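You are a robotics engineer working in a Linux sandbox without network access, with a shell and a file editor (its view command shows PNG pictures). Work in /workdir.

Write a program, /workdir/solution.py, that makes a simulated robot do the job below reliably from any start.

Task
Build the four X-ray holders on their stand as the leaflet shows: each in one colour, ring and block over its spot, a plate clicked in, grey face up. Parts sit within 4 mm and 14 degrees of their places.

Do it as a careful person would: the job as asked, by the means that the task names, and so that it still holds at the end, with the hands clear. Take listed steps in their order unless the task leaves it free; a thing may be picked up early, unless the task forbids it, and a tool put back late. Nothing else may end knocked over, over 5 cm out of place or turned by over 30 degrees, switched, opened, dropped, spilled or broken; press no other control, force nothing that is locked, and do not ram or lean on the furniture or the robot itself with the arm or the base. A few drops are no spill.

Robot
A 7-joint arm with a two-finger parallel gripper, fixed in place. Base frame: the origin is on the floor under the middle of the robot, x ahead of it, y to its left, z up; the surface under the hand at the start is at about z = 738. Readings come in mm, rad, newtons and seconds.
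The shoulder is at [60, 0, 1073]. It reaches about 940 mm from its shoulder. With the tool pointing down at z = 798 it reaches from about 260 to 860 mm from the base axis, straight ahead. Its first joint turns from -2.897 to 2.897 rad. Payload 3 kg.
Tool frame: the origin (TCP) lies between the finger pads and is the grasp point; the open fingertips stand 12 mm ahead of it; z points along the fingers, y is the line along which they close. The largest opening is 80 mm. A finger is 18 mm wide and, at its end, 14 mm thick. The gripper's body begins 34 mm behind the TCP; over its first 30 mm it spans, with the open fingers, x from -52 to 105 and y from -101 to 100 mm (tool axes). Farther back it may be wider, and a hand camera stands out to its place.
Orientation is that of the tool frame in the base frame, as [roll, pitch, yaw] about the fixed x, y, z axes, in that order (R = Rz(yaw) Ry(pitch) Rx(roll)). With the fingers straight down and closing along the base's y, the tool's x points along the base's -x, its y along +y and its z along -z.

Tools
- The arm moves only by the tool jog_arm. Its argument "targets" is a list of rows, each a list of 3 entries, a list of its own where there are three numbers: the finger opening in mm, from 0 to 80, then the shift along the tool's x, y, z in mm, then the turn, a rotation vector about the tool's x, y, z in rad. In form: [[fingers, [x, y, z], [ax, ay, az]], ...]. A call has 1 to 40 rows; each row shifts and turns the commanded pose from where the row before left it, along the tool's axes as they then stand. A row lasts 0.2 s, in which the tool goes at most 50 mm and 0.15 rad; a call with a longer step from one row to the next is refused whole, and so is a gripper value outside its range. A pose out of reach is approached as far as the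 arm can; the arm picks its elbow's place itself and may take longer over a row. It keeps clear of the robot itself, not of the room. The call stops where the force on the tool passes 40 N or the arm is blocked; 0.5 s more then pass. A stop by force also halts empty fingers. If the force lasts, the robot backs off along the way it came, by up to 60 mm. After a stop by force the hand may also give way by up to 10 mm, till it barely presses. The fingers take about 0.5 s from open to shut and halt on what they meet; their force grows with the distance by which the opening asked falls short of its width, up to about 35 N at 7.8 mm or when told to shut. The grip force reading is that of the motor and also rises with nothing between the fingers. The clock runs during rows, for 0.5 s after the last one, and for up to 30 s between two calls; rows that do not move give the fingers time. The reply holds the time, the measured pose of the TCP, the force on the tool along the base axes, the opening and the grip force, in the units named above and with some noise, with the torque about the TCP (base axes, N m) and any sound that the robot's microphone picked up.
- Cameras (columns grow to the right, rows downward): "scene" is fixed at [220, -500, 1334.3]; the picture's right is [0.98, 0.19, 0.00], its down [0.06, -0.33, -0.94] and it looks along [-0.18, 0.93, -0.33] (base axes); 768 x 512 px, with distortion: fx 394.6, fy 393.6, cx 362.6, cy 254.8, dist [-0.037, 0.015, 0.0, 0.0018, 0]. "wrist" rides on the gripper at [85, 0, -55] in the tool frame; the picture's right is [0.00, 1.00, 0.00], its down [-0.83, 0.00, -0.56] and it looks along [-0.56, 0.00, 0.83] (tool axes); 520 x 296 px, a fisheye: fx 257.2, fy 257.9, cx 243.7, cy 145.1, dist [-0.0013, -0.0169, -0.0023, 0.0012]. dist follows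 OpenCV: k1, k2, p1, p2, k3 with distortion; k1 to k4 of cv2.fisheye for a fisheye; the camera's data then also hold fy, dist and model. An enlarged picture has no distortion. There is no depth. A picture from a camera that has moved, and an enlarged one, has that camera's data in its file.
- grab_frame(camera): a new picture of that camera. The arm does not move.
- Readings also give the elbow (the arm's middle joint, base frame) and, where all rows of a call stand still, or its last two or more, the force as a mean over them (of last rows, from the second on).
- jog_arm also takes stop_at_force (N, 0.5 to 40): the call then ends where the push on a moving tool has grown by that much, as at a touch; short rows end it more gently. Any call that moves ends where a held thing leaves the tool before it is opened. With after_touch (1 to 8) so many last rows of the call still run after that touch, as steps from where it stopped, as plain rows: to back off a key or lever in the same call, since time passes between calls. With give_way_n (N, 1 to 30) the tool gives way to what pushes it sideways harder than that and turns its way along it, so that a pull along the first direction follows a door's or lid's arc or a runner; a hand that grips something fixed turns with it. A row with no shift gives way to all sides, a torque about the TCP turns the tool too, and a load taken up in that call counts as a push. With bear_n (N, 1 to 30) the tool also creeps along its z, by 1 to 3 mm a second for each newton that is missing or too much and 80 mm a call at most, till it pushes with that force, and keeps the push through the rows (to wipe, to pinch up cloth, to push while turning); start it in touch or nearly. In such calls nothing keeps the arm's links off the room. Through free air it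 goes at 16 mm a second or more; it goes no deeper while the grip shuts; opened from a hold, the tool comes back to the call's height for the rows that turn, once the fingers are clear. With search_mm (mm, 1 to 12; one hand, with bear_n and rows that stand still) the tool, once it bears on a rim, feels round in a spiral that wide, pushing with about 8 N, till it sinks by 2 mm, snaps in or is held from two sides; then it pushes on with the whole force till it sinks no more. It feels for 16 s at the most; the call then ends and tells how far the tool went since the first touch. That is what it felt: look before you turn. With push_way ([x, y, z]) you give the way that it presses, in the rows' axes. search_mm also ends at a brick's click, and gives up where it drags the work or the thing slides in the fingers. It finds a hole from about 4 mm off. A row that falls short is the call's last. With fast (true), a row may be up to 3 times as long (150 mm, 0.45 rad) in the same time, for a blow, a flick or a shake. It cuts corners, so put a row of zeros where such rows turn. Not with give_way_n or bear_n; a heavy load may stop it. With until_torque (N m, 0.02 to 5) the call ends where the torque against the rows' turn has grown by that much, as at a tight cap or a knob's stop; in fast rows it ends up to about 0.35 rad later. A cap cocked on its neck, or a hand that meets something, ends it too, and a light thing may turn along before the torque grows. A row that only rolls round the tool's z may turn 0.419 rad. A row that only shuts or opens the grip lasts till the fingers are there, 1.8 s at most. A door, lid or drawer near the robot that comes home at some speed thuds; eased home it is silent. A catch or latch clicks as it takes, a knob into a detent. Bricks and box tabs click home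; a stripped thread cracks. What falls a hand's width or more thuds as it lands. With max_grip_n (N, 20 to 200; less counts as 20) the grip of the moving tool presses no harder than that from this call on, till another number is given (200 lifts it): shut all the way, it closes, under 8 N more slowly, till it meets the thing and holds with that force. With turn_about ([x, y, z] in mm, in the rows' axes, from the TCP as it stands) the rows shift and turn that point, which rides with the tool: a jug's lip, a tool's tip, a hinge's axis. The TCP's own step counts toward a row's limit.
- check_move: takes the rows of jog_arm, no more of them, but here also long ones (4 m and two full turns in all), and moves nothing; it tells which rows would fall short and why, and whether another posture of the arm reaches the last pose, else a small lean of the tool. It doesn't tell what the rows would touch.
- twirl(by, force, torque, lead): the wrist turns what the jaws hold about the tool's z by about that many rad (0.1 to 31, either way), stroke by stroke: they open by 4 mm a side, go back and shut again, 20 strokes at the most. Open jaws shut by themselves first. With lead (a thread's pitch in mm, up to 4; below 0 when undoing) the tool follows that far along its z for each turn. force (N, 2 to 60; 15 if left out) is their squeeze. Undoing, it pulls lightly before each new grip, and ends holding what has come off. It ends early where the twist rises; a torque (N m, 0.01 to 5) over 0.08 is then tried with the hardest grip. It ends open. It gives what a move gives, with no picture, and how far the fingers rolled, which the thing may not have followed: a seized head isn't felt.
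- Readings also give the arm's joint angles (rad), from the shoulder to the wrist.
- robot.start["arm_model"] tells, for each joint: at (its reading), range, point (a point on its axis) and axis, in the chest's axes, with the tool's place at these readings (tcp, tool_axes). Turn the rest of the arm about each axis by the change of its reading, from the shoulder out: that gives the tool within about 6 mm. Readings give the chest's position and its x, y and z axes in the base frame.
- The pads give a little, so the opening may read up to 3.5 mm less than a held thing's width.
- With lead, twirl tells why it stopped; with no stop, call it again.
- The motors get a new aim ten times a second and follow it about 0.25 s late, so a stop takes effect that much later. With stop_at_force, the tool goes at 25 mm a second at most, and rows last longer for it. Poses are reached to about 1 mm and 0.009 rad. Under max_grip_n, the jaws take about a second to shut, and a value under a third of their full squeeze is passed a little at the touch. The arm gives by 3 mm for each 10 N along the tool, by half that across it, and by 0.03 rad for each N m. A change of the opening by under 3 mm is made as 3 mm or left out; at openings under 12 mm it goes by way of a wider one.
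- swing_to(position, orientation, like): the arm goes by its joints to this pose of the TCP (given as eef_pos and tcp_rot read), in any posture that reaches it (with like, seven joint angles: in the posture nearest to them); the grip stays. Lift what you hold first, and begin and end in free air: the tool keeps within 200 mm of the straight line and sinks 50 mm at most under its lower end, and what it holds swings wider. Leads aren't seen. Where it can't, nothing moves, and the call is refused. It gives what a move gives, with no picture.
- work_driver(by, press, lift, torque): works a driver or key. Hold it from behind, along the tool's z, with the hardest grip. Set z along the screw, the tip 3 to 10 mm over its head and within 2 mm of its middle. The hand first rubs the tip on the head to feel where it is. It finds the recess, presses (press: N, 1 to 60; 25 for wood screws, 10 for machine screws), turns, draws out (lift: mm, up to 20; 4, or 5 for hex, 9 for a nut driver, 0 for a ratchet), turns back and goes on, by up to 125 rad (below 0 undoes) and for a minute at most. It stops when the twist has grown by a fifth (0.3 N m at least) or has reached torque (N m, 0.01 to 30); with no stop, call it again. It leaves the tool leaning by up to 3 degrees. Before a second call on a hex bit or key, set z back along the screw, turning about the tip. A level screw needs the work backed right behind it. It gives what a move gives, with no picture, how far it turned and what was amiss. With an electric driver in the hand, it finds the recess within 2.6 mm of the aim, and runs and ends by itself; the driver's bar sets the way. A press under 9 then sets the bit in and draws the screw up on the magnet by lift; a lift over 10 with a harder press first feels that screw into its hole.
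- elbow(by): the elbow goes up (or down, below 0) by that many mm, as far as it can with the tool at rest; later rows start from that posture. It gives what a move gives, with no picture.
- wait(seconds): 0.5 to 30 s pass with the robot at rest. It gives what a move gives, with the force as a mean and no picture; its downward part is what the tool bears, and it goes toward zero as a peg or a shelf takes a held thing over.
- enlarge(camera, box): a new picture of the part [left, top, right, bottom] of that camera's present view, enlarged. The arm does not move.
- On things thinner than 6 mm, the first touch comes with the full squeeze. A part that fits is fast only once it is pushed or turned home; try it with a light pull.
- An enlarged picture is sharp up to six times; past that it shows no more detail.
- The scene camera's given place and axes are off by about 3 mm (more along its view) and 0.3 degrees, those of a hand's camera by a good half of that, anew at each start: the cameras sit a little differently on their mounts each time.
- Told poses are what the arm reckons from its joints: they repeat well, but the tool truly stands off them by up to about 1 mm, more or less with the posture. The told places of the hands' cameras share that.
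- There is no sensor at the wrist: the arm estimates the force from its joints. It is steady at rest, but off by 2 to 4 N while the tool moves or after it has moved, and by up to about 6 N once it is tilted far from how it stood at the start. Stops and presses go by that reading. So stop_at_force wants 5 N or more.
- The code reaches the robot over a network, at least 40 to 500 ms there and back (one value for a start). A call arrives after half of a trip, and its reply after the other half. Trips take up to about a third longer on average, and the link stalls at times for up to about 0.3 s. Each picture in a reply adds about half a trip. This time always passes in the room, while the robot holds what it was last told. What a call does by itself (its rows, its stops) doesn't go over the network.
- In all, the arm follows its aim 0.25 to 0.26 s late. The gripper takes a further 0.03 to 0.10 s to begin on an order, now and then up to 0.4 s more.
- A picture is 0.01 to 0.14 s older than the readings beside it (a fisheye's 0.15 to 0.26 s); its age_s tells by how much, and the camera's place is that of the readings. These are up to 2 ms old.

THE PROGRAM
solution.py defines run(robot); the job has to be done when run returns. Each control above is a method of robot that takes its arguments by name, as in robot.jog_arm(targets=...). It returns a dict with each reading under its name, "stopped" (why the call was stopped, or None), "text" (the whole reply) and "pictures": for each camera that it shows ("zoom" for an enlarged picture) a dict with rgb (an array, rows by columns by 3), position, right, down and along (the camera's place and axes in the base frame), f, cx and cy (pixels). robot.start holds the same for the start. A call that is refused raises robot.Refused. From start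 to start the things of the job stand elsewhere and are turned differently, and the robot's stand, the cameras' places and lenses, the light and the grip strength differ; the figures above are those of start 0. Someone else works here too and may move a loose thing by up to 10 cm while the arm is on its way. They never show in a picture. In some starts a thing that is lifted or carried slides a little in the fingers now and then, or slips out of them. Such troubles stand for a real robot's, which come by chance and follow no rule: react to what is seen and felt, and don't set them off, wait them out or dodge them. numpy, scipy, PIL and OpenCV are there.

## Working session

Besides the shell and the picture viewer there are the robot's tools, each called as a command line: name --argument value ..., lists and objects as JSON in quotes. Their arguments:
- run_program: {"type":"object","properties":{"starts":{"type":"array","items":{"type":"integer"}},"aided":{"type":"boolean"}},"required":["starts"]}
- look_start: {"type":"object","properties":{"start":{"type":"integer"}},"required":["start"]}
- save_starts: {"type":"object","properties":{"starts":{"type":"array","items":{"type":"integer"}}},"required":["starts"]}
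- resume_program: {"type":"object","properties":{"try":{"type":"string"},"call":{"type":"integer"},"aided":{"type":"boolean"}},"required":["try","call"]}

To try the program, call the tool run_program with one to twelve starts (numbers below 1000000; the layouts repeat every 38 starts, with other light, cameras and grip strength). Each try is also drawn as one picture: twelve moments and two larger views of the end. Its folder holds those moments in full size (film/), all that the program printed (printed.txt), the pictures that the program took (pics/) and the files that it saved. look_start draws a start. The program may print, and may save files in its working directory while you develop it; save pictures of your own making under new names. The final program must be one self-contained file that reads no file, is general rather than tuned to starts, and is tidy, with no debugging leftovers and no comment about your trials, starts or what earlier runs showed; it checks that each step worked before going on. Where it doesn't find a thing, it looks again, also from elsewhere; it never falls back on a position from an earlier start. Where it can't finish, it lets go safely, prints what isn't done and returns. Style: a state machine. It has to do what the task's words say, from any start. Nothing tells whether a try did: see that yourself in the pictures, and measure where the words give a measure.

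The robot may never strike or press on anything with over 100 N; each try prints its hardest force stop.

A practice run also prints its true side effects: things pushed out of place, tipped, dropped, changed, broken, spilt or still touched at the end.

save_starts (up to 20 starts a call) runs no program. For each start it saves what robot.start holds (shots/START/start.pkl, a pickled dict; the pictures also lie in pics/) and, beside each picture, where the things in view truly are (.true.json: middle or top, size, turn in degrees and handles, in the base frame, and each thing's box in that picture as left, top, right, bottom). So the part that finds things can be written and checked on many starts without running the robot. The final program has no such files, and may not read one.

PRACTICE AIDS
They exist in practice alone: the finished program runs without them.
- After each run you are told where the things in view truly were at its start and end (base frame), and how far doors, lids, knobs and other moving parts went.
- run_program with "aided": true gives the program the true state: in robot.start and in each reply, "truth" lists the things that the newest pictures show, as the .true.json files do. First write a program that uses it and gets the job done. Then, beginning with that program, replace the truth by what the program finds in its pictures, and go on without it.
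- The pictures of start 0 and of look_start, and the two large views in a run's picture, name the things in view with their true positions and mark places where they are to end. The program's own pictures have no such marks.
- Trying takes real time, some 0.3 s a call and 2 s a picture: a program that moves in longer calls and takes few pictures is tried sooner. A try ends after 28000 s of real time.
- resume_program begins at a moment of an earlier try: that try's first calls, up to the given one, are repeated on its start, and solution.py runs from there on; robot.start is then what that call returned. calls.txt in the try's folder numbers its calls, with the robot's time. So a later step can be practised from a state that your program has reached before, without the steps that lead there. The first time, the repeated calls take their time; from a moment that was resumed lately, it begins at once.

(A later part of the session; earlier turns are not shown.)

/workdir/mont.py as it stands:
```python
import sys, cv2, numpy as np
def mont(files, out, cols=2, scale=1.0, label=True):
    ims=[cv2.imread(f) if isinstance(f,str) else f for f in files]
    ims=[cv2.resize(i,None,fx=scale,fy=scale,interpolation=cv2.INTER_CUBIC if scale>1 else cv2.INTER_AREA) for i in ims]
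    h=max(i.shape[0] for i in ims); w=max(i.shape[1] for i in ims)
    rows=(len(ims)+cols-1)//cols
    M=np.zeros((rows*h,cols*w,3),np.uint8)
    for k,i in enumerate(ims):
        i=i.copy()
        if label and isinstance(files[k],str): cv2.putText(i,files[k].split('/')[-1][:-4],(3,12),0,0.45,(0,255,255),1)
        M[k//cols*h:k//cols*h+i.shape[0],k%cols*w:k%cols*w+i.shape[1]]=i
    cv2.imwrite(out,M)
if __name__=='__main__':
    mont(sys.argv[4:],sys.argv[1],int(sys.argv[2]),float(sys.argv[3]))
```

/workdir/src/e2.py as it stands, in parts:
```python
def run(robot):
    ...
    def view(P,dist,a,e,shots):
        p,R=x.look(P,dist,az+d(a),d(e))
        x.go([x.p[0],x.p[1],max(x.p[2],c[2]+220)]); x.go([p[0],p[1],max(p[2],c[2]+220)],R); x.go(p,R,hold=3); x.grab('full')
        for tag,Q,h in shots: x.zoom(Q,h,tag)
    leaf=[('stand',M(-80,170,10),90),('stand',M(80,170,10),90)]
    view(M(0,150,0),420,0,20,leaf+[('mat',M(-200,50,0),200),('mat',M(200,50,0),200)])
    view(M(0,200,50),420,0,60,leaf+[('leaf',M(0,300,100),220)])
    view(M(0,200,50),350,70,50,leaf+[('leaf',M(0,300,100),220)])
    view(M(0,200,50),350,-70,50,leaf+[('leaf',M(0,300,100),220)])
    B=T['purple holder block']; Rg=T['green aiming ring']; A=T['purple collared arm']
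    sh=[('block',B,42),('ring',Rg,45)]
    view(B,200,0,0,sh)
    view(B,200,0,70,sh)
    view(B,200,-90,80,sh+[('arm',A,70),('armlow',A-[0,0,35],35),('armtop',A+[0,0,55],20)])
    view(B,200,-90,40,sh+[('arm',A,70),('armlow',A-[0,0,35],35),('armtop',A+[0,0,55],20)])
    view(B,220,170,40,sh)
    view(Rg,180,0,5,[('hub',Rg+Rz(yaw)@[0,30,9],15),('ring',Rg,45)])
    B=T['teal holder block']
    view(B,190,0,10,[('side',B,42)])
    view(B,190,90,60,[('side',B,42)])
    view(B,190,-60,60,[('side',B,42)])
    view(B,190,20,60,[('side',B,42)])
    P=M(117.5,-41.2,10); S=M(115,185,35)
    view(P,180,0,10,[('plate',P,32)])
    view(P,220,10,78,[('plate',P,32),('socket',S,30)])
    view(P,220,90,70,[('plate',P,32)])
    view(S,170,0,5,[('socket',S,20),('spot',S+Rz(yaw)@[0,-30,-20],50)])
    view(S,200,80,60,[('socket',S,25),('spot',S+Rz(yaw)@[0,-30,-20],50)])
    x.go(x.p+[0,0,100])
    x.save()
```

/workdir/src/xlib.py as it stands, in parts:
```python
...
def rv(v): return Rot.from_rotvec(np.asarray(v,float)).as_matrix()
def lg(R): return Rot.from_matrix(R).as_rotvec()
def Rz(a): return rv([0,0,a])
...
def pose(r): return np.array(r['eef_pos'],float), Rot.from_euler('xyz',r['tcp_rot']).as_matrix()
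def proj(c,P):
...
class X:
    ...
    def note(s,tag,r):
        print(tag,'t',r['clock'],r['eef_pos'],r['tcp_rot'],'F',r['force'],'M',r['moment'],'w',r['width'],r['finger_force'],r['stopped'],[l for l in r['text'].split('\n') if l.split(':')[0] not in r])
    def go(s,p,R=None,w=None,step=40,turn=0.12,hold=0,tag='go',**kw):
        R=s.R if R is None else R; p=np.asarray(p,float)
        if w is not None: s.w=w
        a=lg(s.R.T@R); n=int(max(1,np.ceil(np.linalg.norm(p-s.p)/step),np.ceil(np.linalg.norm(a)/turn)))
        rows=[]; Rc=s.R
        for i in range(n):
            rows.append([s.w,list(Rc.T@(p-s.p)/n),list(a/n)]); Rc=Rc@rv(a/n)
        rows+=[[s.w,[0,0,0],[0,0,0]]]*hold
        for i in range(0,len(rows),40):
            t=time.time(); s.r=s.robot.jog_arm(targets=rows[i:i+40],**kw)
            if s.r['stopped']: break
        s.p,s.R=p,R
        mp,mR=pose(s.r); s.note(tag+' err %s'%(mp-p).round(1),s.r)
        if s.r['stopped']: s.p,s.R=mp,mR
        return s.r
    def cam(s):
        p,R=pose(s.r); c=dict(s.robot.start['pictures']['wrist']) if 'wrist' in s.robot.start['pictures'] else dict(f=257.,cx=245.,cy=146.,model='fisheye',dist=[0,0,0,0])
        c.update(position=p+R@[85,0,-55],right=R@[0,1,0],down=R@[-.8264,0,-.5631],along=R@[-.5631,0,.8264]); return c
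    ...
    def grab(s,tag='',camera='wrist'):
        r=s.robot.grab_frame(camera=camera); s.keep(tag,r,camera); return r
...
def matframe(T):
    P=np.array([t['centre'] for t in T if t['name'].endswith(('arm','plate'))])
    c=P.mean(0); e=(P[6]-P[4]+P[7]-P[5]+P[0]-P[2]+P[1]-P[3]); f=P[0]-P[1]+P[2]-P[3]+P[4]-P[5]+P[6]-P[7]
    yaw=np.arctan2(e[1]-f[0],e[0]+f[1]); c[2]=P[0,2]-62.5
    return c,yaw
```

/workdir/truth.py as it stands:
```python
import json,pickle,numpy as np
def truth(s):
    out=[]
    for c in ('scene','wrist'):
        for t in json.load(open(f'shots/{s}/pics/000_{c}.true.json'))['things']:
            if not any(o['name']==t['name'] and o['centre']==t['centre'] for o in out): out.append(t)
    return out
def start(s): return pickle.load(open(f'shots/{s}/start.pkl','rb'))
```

View /workdir/tmp/a.png

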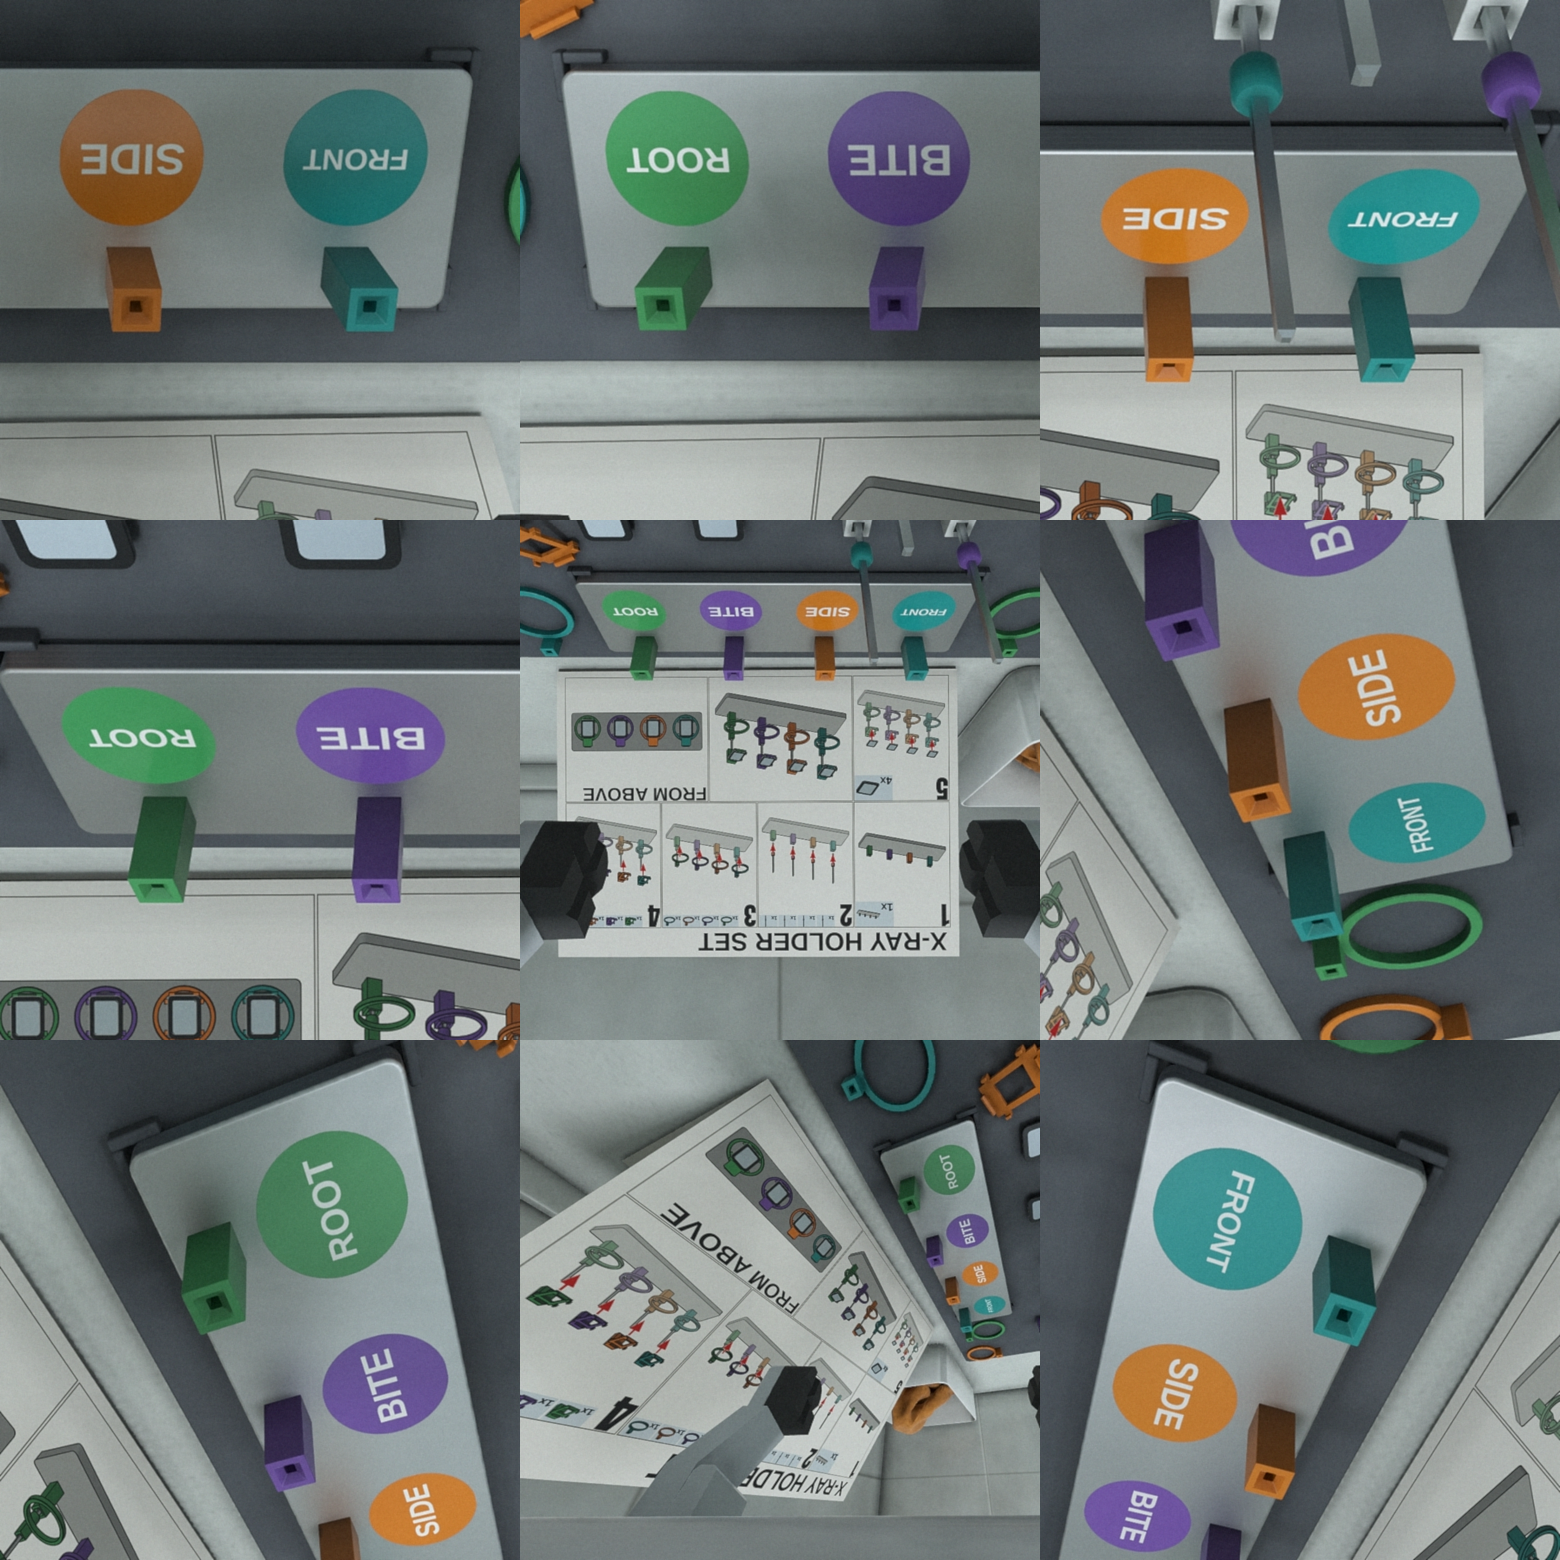

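View /workdir/tmp/b.png

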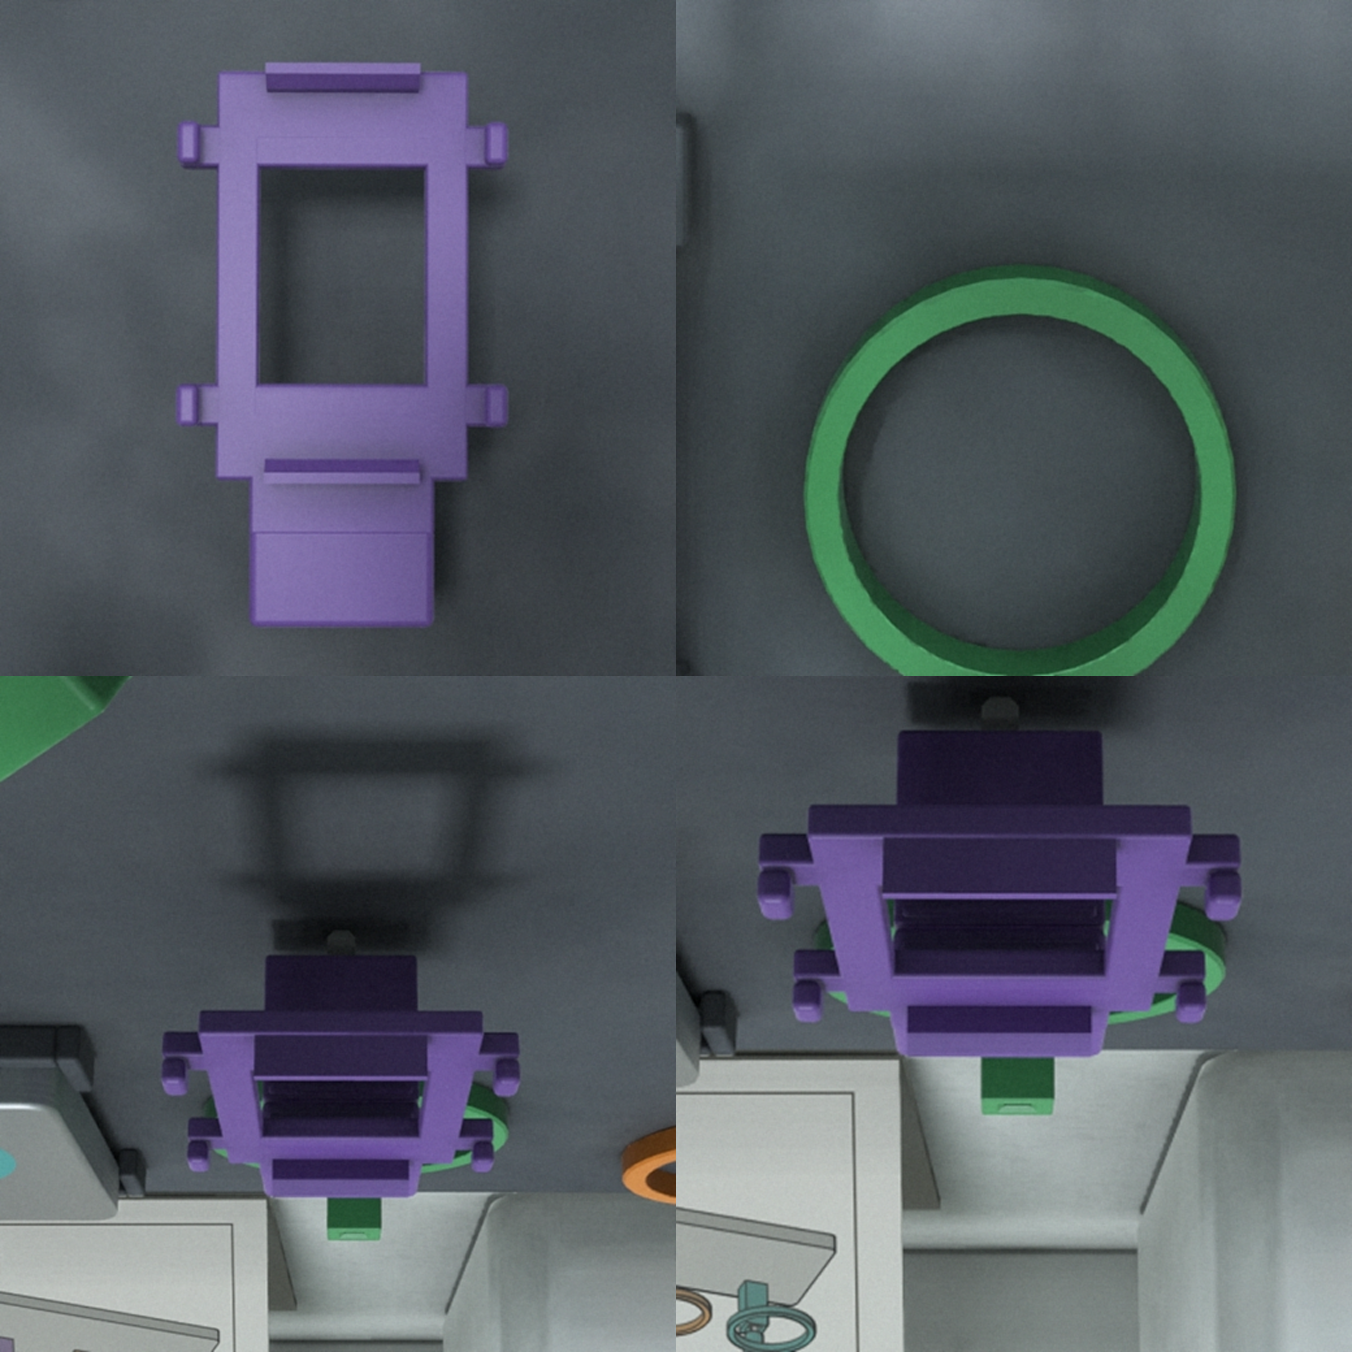

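```bash
cd /workdir; cat > src/xkin.py <<'E'
LINKS=np.array([[60,0,1073],[0,0,0],[0,0,316],[82.5,0,0],[-82.5,0,384],[0,0,0],[-88,0,207.]])
QMIN=np.array([-2.86234,-1.72788,-2.86234,0.10472,-2.86234,-0.57596,-3.64774]); QMAX=np.array([2.86234,1.72788,2.86234,3.03687,2.86234,3.12414,2.07694])
def fk(q):
    p=np.zeros(3); R=np.eye(3); P=np.zeros((7,3)); A=np.zeros((7,3))
    for i in range(7):
        p=p+R@LINKS[i]; c,s=np.cos(q[i]),np.sin(q[i]); P[i]=p
        if i%2: A[i]=R[:,1]; R=R@np.array([[c,0,s],[0,1,0],[-s,0,c]])
        else: A[i]=R[:,2]; R=R@np.array([[c,-s,0],[s,c,0],[0,0,1]])
    J=np.vstack([np.cross(A,p-P).T/1000,A.T])
    return p,R,J,P
def ik(p,R,q,free=(0,1,3,4,5,6),it=60):
    q=np.array(q,float); free=list(free)
    for _ in range(it):
        a,B,J,_=fk(q); e=np.r_[(p-a)/1000,lg(R@B.T)]
        if np.abs(e).max()<1e-4: return q
        J=J[:,free]; dq=J.T@np.linalg.solve(J@J.T+1e-4*np.eye(6),e); q[free]+=dq*min(1,0.3/np.abs(dq).max())
    return None
def ik0(p,R):
    w=p-207*R[:,2]; a=np.arctan2(w[1],w[0]-60); y=np.arctan2(-R[0,1]-R[1,0],R[1,1]-R[0,0])
    q=ik(p,R,[a,0.4,0,1.6,0,1.14,(a-y+0.785+np.pi)%(2*np.pi)-np.pi-0.785])
    if q is not None: q[6]=(q[6]+0.785+np.pi)%(2*np.pi)-np.pi-0.785
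    return q
E
cat > tmp/t.py <<'E'
exec(open('src/xlib.py').read()); exec(open('src/xkin.py').read())
from truth import *
import re
L=[d['read'] for d in pickle.load(open('runs/004_start2/log.pkl','rb')) if d['tag']=='full']
for r in L[:4]:
    p,R,_,_=fk(r['joint angles']); a,B=pose(r); print((p-a).round(1),lg(R@B.T).round(4))
q=np.array(start(2)['joint angles']); p,R=fk(q)[:2]
by={r['clock']:r for r in L}
for l in open('runs/004_start2/printed.txt'):
    m=re.search(r't ([\d.]+) (\[.*?\]) (\[.*?\])',l); t=float(m[1]); p1=np.array(eval(m[2])); R1=Rot.from_euler('xyz',eval(m[3])).as_matrix()
    for s in np.linspace(0,1,30)[1:]:
        q=ik(p+(p1-p)*s,R@rv(lg(R.T@R1)*s),q,range(7))
    p,R=p1,R1
    if t in by: print(t,q.round(2),by[t]['joint angles']); q=np.array(by[t]['joint angles'])
E
PYTHONPATH=. python3 tmp/t.py
```

```text
Traceback (most recent call last):
  File "/workdir/tmp/t.py", line 1, in <module>
    exec(open('src/xlib.py').read()); exec(open('src/xkin.py').read())
    ~~~~^^^^^^^^^^^^^^^^^^^^^^^^^^^^
  File "<string>", line 1, in <module>
ModuleNotFoundError: No module named 'cv2'
```

```bash
cd /workdir; python3 - <<'E'
s=open('src/xlib.py').read()
s=s.replace("if s.r['stopped']: s.p,s.R=mp,mR","if s.r['stopped'] or 'out of reach' in s.r['text']: s.p,s.R=mp,mR; print('RESYNC',s.r['text'].split('\\n')[0])")
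s=s.replace("    def cam(s):","""    def swing(s,p,R,like):
        s.r=s.robot.swing_to(position=list(map(float,p)),orientation=list(Rot.from_matrix(R).as_euler('xyz')),like=list(map(float,like)))
        s.p,s.R=np.array(p,float),R; mp,mR=pose(s.r); s.note('swing err %s dq %s'%((mp-p).round(1),(s.r['joint angles']-like).round(2)),s.r)
    def cam(s):""")
open('src/xlib.py','w').write(s)
s=open('src/e2.py').read()
s=s.replace("""        x.go([x.p[0],x.p[1],max(x.p[2],c[2]+220)]); x.go([p[0],p[1],max(p[2],c[2]+220)],R); x.go(p,R,hold=3); x.grab('full')""",
"""        hi=np.array([p[0],p[1],max(p[2],c[2]+240)]); q=ik0(hi,R); q2=ik0(p,R)
        if q is None or q2 is None or (q2>QMAX).any() or (q2<QMIN).any() or (q>QMAX).any() or (q<QMIN).any(): print('skip',shots[0][0],a,e,q,q2); return
        x.go([x.p[0],x.p[1],max(x.p[2],c[2]+240)])
        try: x.swing(hi,R,q)
        except robot.Refused as ex: print('refused',ex); return
        x.go(p,R,hold=3); x.grab('full')""")
s=s.replace("view(B,200,0,70,sh)","view(B,200,60,50,sh)").replace("view(B,200,-90,80","view(B,200,-75,80").replace("view(B,200,-90,40","view(B,200,-75,40").replace("view(P,220,10,78","view(P,220,30,75")
open('src/e2.py','w').write(s)
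E
cat src/xlib.py src/xkin.py src/e2.py > solution.py
```

```text
(no output)
```

run_program --starts '[2]' --aided true

```text
start 2: the program ran to its end; ended at 141 s after 99 calls; force stops 0; side effects: none; picture: runs/005_start2/film.png
truly, at the start (base frame, mm): teal collared arm middle [370.0, 449.0, 817.0], turned -37.0 degrees; teal aiming ring middle [645.0, 386.0, 764.0], turned -37.0 degrees; teal holder block middle [695.0, 207.0, 760.0], turned 177.0 degrees; orange collared arm middle [325.0, 389.0, 817.0], turned -37.0 degrees; orange aiming ring middle [250.0, 704.0, 764.0], turned 147.0 degrees; orange holder block middle [556.0, 326.0, 761.0], turned 168.0 degrees; purple collared arm middle [318.0, 488.0, 817.0], turned -37.0 degrees; purple aiming ring middle [736.0, 306.0, 764.0], turned -125.0 degrees; purple holder block middle [238.0, 531.0, 779.0], turned -37.0 degrees; green collared arm middle [273.0, 427.0, 817.0], turned -37.0 degrees; green aiming ring middle [312.0, 635.0, 764.0], turned -37.0 degrees; green holder block middle [211.0, 427.0, 761.0], turned 11.0 degrees; sleeved plate middle [442.0, 395.0, 765.0], turned -37.0 degrees; sleeved plate middle [395.0, 331.0, 765.0], turned -37.0 degrees; sleeved plate middle [502.0, 350.0, 765.0], turned -37.0 degrees; sleeved plate middle [455.0, 286.0, 765.0], turned -37.0 degrees
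truly, at the end (base frame, mm): teal collared arm middle [370.0, 449.0, 817.0], turned -37.0 degrees; teal aiming ring middle [645.0, 386.0, 764.0], turned -37.0 degrees; teal holder block middle [695.0, 207.0, 760.0], turned 177.0 degrees; orange collared arm middle [325.0, 389.0, 817.0], turned -37.0 degrees; orange aiming ring middle [250.0, 704.0, 764.0], turned 147.0 degrees; orange holder block middle [556.0, 326.0, 761.0], turned 168.0 degrees; purple collared arm middle [318.0, 488.0, 817.0], turned -37.0 degrees; purple aiming ring middle [736.0, 306.0, 764.0], turned -125.0 degrees; purple holder block middle [238.0, 531.0, 779.0], turned -37.0 degrees; green collared arm middle [273.0, 427.0, 817.0], turned -37.0 degrees; green aiming ring middle [312.0, 635.0, 764.0], turned -37.0 degrees; green holder block middle [211.0, 427.0, 761.0], turned 11.0 degrees; sleeved plate middle [442.0, 395.0, 765.0], turned -37.0 degrees; sleeved plate middle [395.0, 331.0, 765.0], turned -37.0 degrees; sleeved plate middle [502.0, 350.0, 765.0], turned -37.0 degrees; sleeved plate middle [455.0, 286.0, 765.0], turned -37.0 degrees

go err [-0.3 -0.6  0.2] t 100.1 [631.0, 213.7, 994.7] [-3.141, 0.447, 3.028] F [0.8, -0.1, -0.9] M [-0.13, 0.2, -0.08] w 80.0 0.1 None []
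swing err [-0.3 -0.2 -0.5] dq [-0.01 -0.    0.01  0.01  0.   -0.01  0.  ] t 104.4 [676.4, 145.4, 994.0] [-3.138, 0.45, -1.862] F [-0.8, -0.6, -1.4] M [-0.07, -0.06, 0.1] w 80.0 0.0 None []
go err [-0.2 -0.1 -0.5] t 106.6 [676.5, 145.5, 841.9] [-3.14, 0.449, -1.862] F [0.2, -0.7, -0.4] M [0.02, 0.15, 0.06] w 80.0 0.0 None []
go err [-0.7 -0.5  0.7] t 109.1 [676.0, 145.1, 995.2] [-3.14, 0.447, -1.862] F [0.4, -0.6, -1.0] M [-0.08, 0.25, 0.09] w 80.0 0.1 None []
swing err [-0.1 -0.2  0.3] dq [-0.04 -0.    0.04 -0.   -0.01  0.    0.  ] t 111.9 [468.8, 305.0, 994.8] [3.14, -0.423, -2.209] F [-0.5, -0.6, -2.5] M [-0.17, 0.09, -0.19] w 80.0 0.0 None []
go err [ 0.   0.3 -0.1] t 114.1 [468.9, 305.5, 856.6] [3.138, -0.423, -2.208] F [-1.2, 0.3, -0.3] M [-0.24, -0.19, 0.01] w 80.0 0.0 None []
go err [-0.5 -0.3  0.1] t 116.8 [468.4, 304.9, 994.6] [3.138, -0.423, -2.208] F [-0.9, 0.6, -1.9] M [-0.31, 0.17, -0.26] w 80.0 0.1 None []
swing err [ 0.5 -0.8  0.3] dq [ 0.01  0.   -0.01  0.   -0.    0.   -0.  ] t 120.2 [442.5, 174.0, 994.8] [3.142, 0.714, -1.686] F [-0.7, -0.2, -2.7] M [-0.11, -0.03, 0.03] w 80.0 0.1 None []
go err [ 0.3 -0.1 -0.2] t 122.5 [442.3, 174.7, 835.0] [3.14, 0.714, -1.686] F [-1.6, -2.3, -1.3] M [0.13, -0.02, 0.17] w 80.0 0.1 None []
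go err [-0.6 -0.2  0.4] t 125.6 [441.4, 174.6, 994.9] [3.14, 0.712, -1.686] F [-0.1, -1.1, -3.5] M [-0.03, -0.05, 0.29] w 80.0 0.1 None []
swing err [ 0.2  0.2 -0.5] dq [ 0.02  0.   -0.02 -0.    0.    0.   -0.  ] t 127.9 [539.8, 223.5, 994.0] [-3.141, 0.625, -0.637] F [-2.6, 0.0, -1.1] M [-0.39, -0.19, -0.12] w 80.0 0.0 None []
go err [ 0.1 -0.3  0.3] t 130.1 [539.7, 223.0, 845.0] [-3.14, 0.625, -0.639] F [-0.3, -0.6, -0.1] M [-0.02, 0.04, 0.06] w 80.0 0.1 None []
skip socket 0 5 None None
go err [-0.6 -0.   0. ] t 132.6 [539.0, 223.3, 994.5] [-3.142, 0.623, -0.641] F [-0.4, -0.6, -2.7] M [-0.1, 0.05, -0.06] w 80.0 0.0 None []
swing err [ 0.2 -0.7  0.7] dq [-0.04 -0.    0.06  0.01 -0.03 -0.01  0.01] t 135.4 [637.8, 415.9, 995.2] [-3.138, 0.449, -0.811] F [-0.1, -1.7, -1.8] M [0.02, 0.1, -0.07] w 80.0 0.1 None []
go err [0.4 0.5 0.1] t 138.2 [638.0, 417.1, 877.0] [-3.138, 0.449, -0.811] F [-2.6, -1.0, -1.8] M [-0.01, -0.2, 0.0] w 80.0 0.0 None []
go err [-0.2  0.3 -0.1] t 141.1 [637.4, 416.9, 976.8] [-3.14, 0.447, -0.813] F [-3.1, 0.0, -1.6] M [-0.17, -0.14, 0.01] w 80.0 0.1 None []
```

```bash
cd /workdir; grep -E "skip|refused|RESYNC" runs/005_start2/printed.txt | cut -c1-200; python3 - <<'E'
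import pickle,cv2
from mont import mont
L=pickle.load(open('runs/005_start2/log.pkl','rb'))
print([(i,d['tag']) for i,d in enumerate(L) if d['tag']!='full'])
def im(i):
    a=L[i]['rgb'][::-1,::-1,::-1].copy(); cv2.putText(a,str(i),(3,18),0,0.6,(0,255,255),2); return a
mont([im(i) for i,d in enumerate(L) if d['tag'] in('block','side')][:9],'tmp/a.png',3)
mont([im(i) for i,d in enumerate(L) if d['tag'] in('armlow','armtop','hub','plate','socket')][:9],'tmp/b.png',3)
E
```

```text
skip block -75 80 [ 1.63807134  0.35751352  0.          1.84116164 -0.71449593  1.40890617
skip hub 0 5 None None
skip socket 0 5 None None
[(1, 'stand'), (2, 'stand'), (3, 'mat'), (4, 'mat'), (6, 'stand'), (7, 'stand'), (8, 'leaf'), (10, 'stand'), (11, 'stand'), (12, 'leaf'), (14, 'stand'), (15, 'stand'), (16, 'leaf'), (18, 'block'), (19, 'ring'), (21, 'block'), (22, 'ring'), (24, 'block'), (25, 'ring'), (26, 'arm'), (27, 'armlow'), (28, 'armtop'), (30, 'block'), (31, 'ring'), (33, 'side'), (35, 'side'), (37, 'side'), (39, 'side'), (41, 'plate'), (43, 'plate'), (44, 'socket'), (46, 'plate'), (48, 'socket'), (49, 'spot')]
```

View /workdir/tmp/a.png

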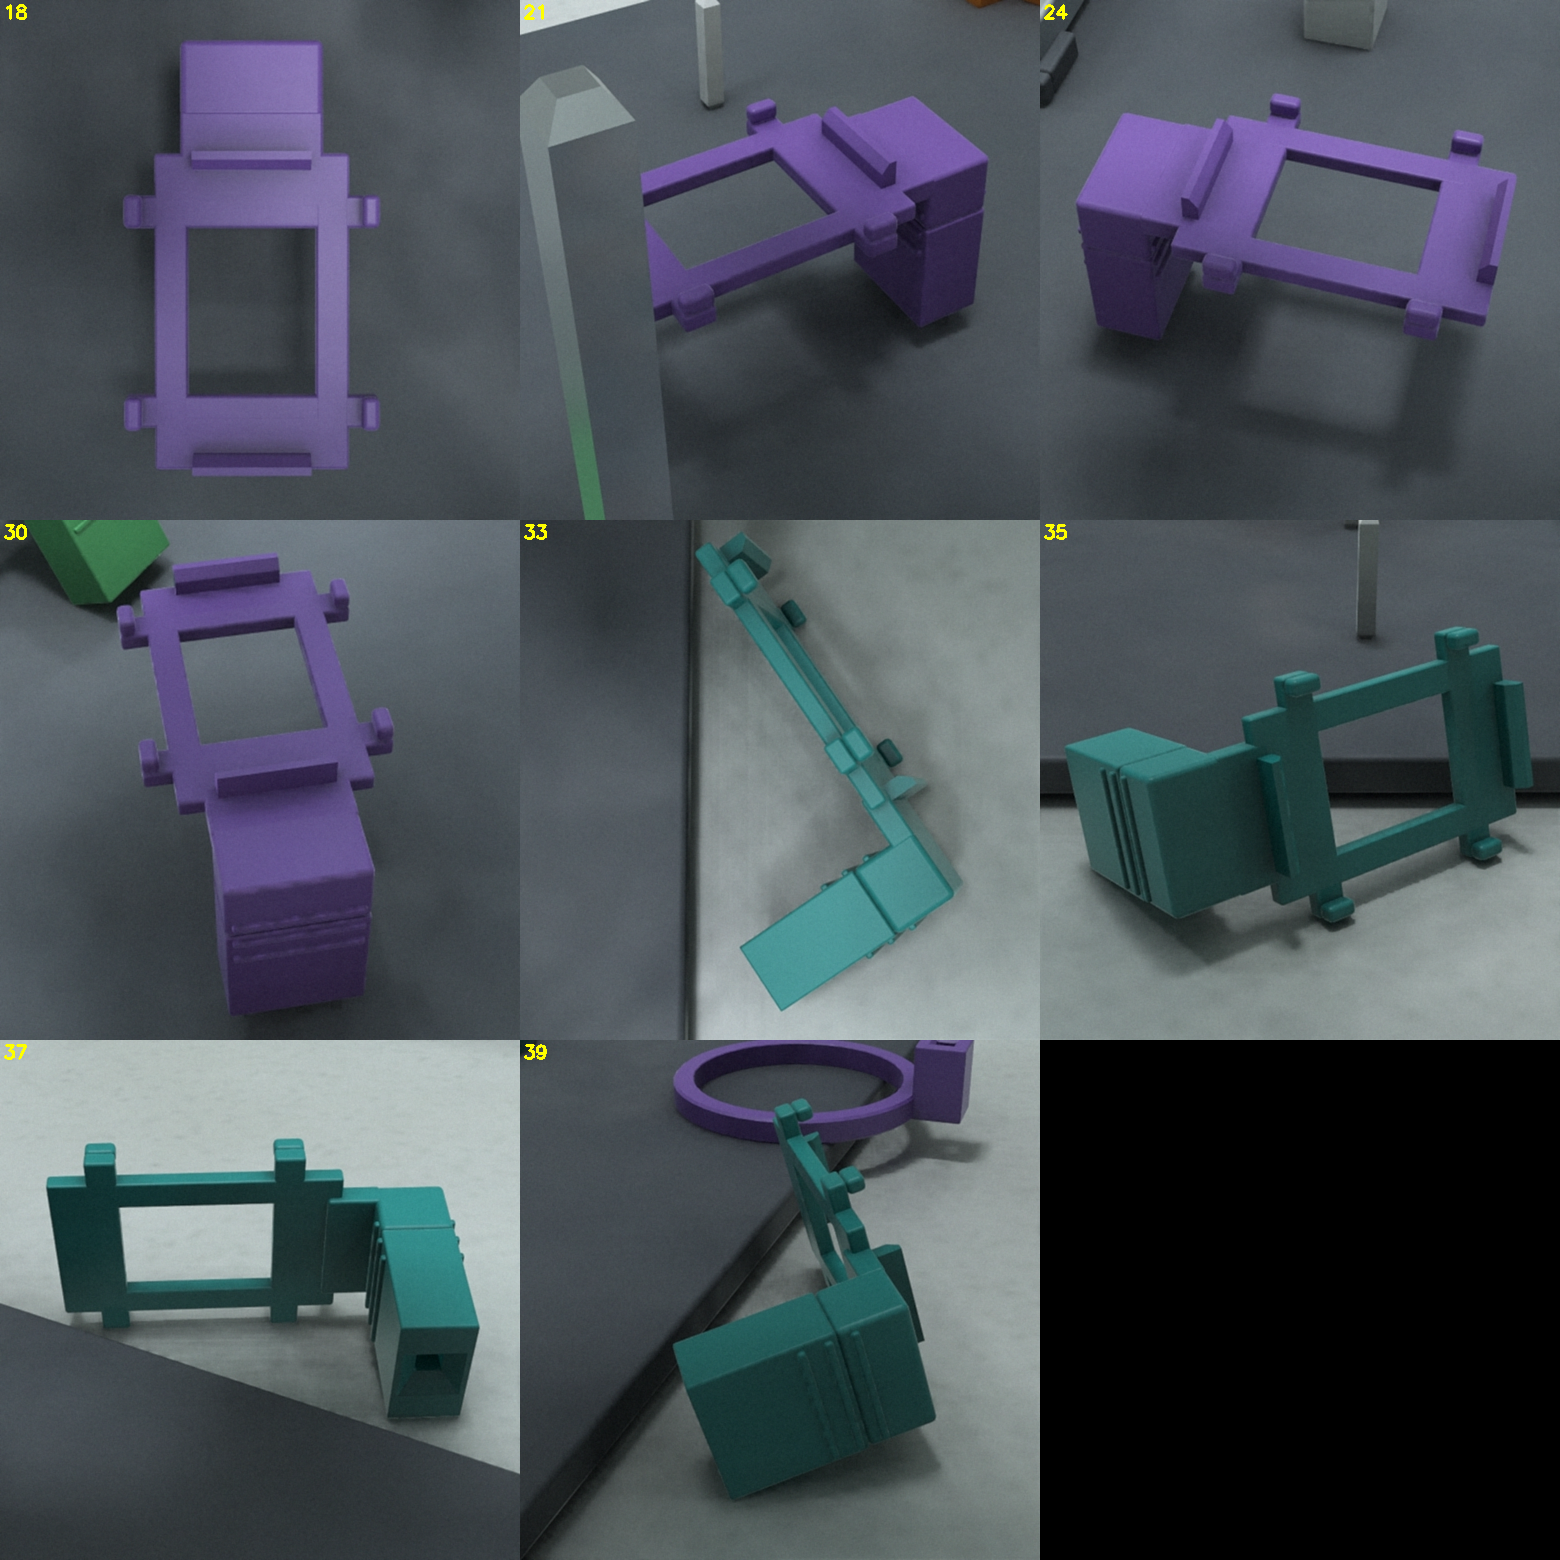

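View /workdir/tmp/b.png

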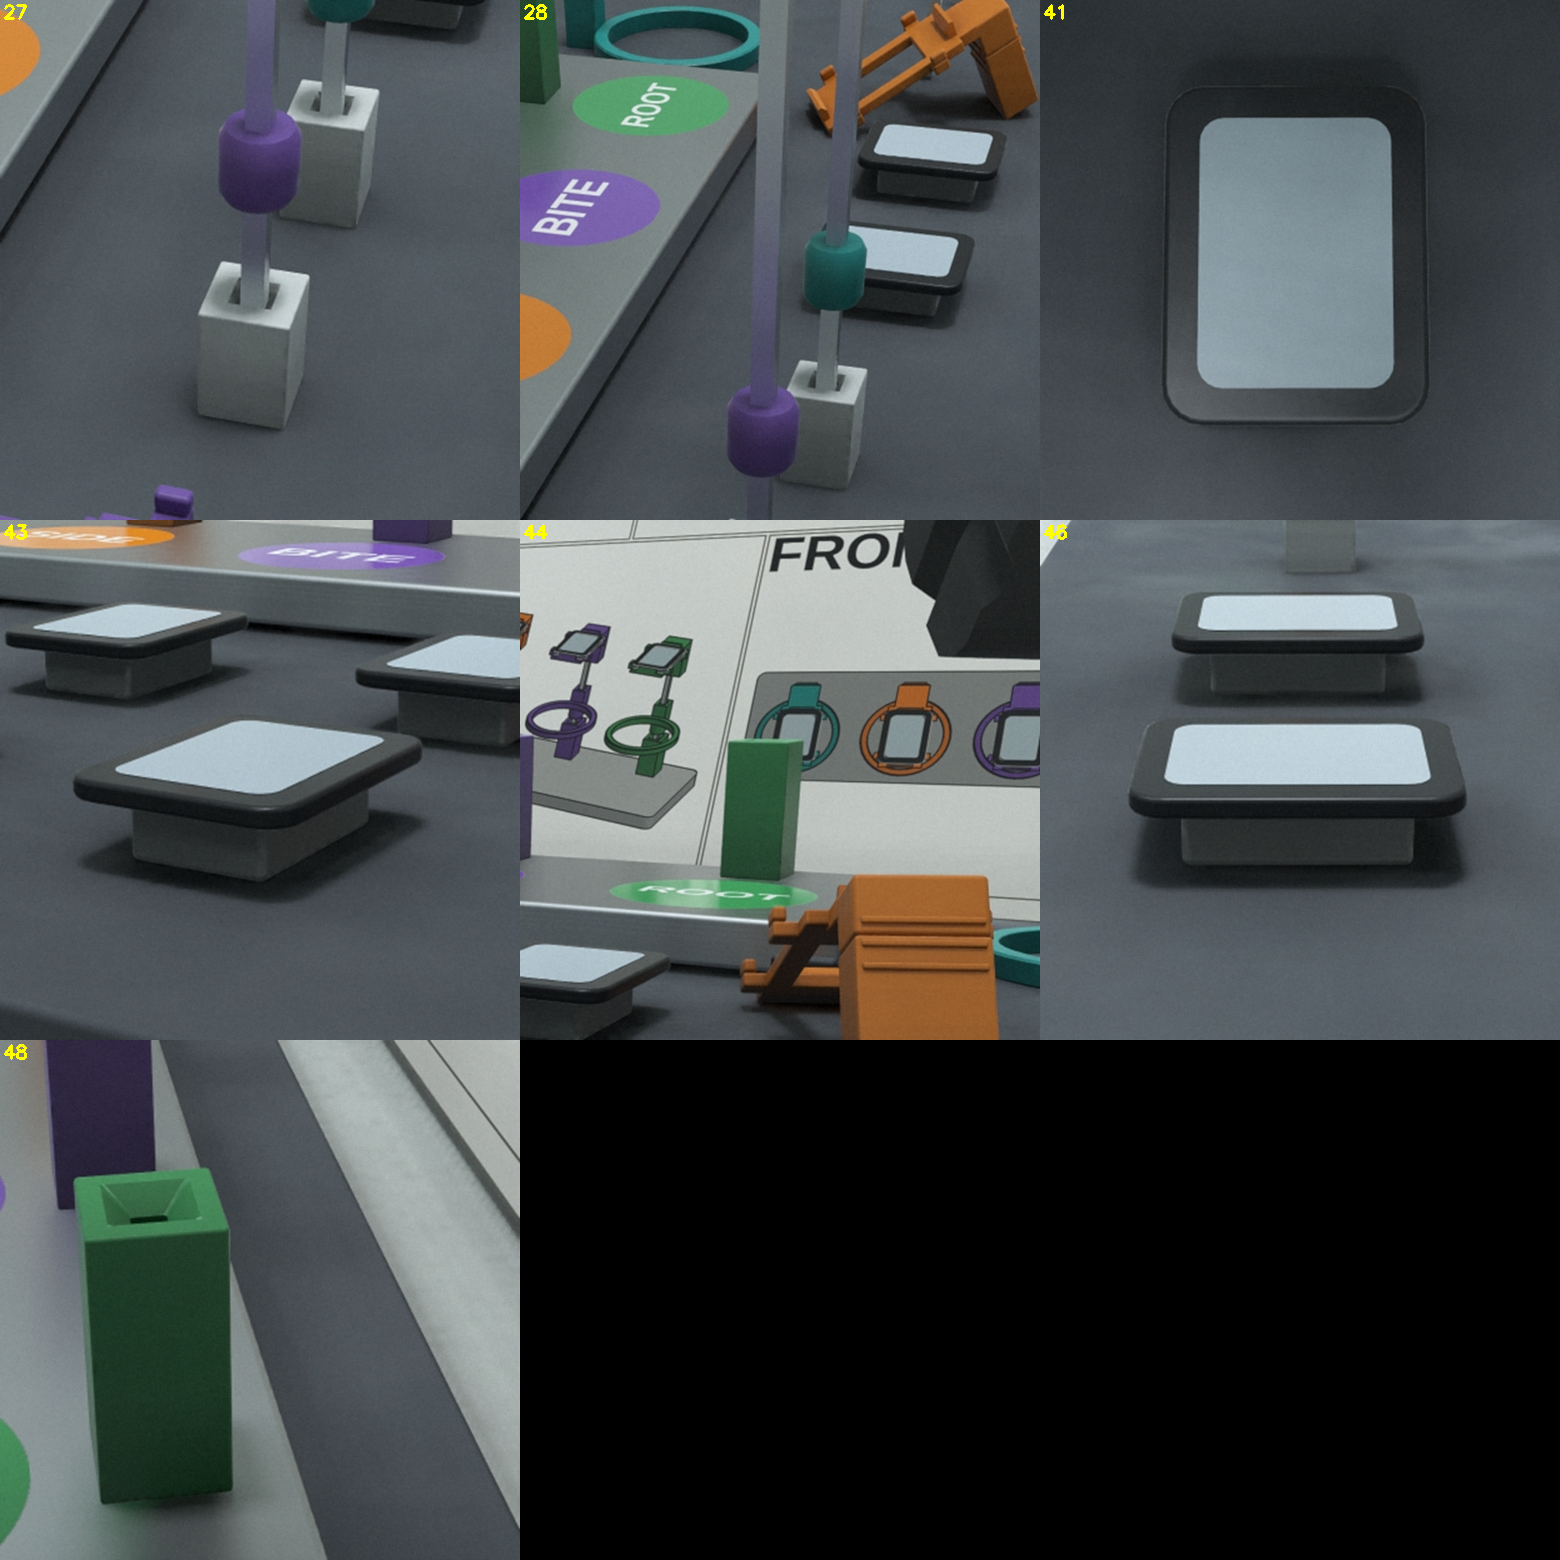

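```bash
cd /workdir; cat > dev.py <<'E'
exec(open('/workdir/src/xlib.py').read()); exec(open('/workdir/src/xkin.py').read())
from truth import *
from mont import mont
np.set_printoptions(suppress=True,linewidth=160,precision=2)
def ray(c,u,v):
    d=c['along']+c['right']*(u-c['cx'])/c['f']+c['down']*(v-c['cy'])/c['f']; return d/np.linalg.norm(d)
def tri(obs):
    A=np.zeros((3,3)); b=np.zeros(3)
    for c,u,v in obs:
        d=ray(c,u,v); M=np.eye(3)-np.outer(d,d); A+=M; b+=M@c['position']
    return np.linalg.solve(A,b)
def sorted_truth(s):
    order=json.load(open(f'shots/{s}/pics/000_scene.true.json'))['things']; return order
E
cat > tmp/t.py <<'E'
from dev import *
ims=[]
for s in (2,4,7,10,11,12,14,15,18):
    c,yaw=matframe(sorted_truth(s)); cam=start(s)['pictures']['scene']
    k=2.5
    U,V=np.meshgrid(np.arange(-700,700,k),np.arange(650,-250,-k))
    P=c+np.stack([U.ravel(),V.ravel(),0*U.ravel()-10],1)@Rz(yaw).T
    uv=proj(cam,P).astype(np.float32); uv[(P-cam['position'])@cam['along']<100]=-1
    im=cv2.remap(cam['rgb'][:,:,::-1],uv[:,0].reshape(U.shape),uv[:,1].reshape(U.shape),1)
    for u in range(-600,700,100):
        for v in range(-200,650,100): cv2.circle(im,(int((u+700)/k),int((650-v)/k)),1 if (u,v)!=(0,0) else 3,(0,0,255),-1)
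    ims.append(im)
mont(ims,'tmp/a.png',3)
L=pickle.load(open('runs/004_start2/log.pkl','rb')); c,yaw=matframe(sorted_truth(2))
m=lambda P:Rz(-yaw)@(P-c)
for n,o in dict(tealspot=[(1,356,158),(6,365,216)],orspot=[(1,132,158),(6,135,216)],purspot=[(2,379,158),(7,371,215)],grspot=[(2,157,158),(7,139,215)],ts=[(1,372,309),(6,347,369)],os=[(1,136,309),(6,129,369)],ps=[(2,375,308),(7,377,369)],gs=[(2,141,308),(7,158,369)],leafR=[(8,39,150),(12,248,40)],leafL=[(8,439,150),(1,481,416)]).items():
    print(n,m(tri([(L[i],u,v) for i,u,v in o])))
print('leaflet mid',m(np.array([611,650,877])),'shirt',m(np.array([282,925,784])))
E
./py tmp/t.py
```

```text
tealspot [-113.85  131.89   13.98]
orspot [-35.47 131.79  14.37]
purspot [ 42.78 131.25  14.64]
grspot [121.09 131.11  15.03]
ts [-113.1   172.62   50.19]
os [-35.05 172.42  50.58]
ps [ 42.29 172.56  50.23]
gs [120.27 172.37  50.65]
leafR [236.99 252.45  -4.31]
leafL [-179.67  243.64   -0.84]
leaflet mid [ 26.18 343.97 122.5 ] shirt [-401.9   368.75   29.5 ]
```

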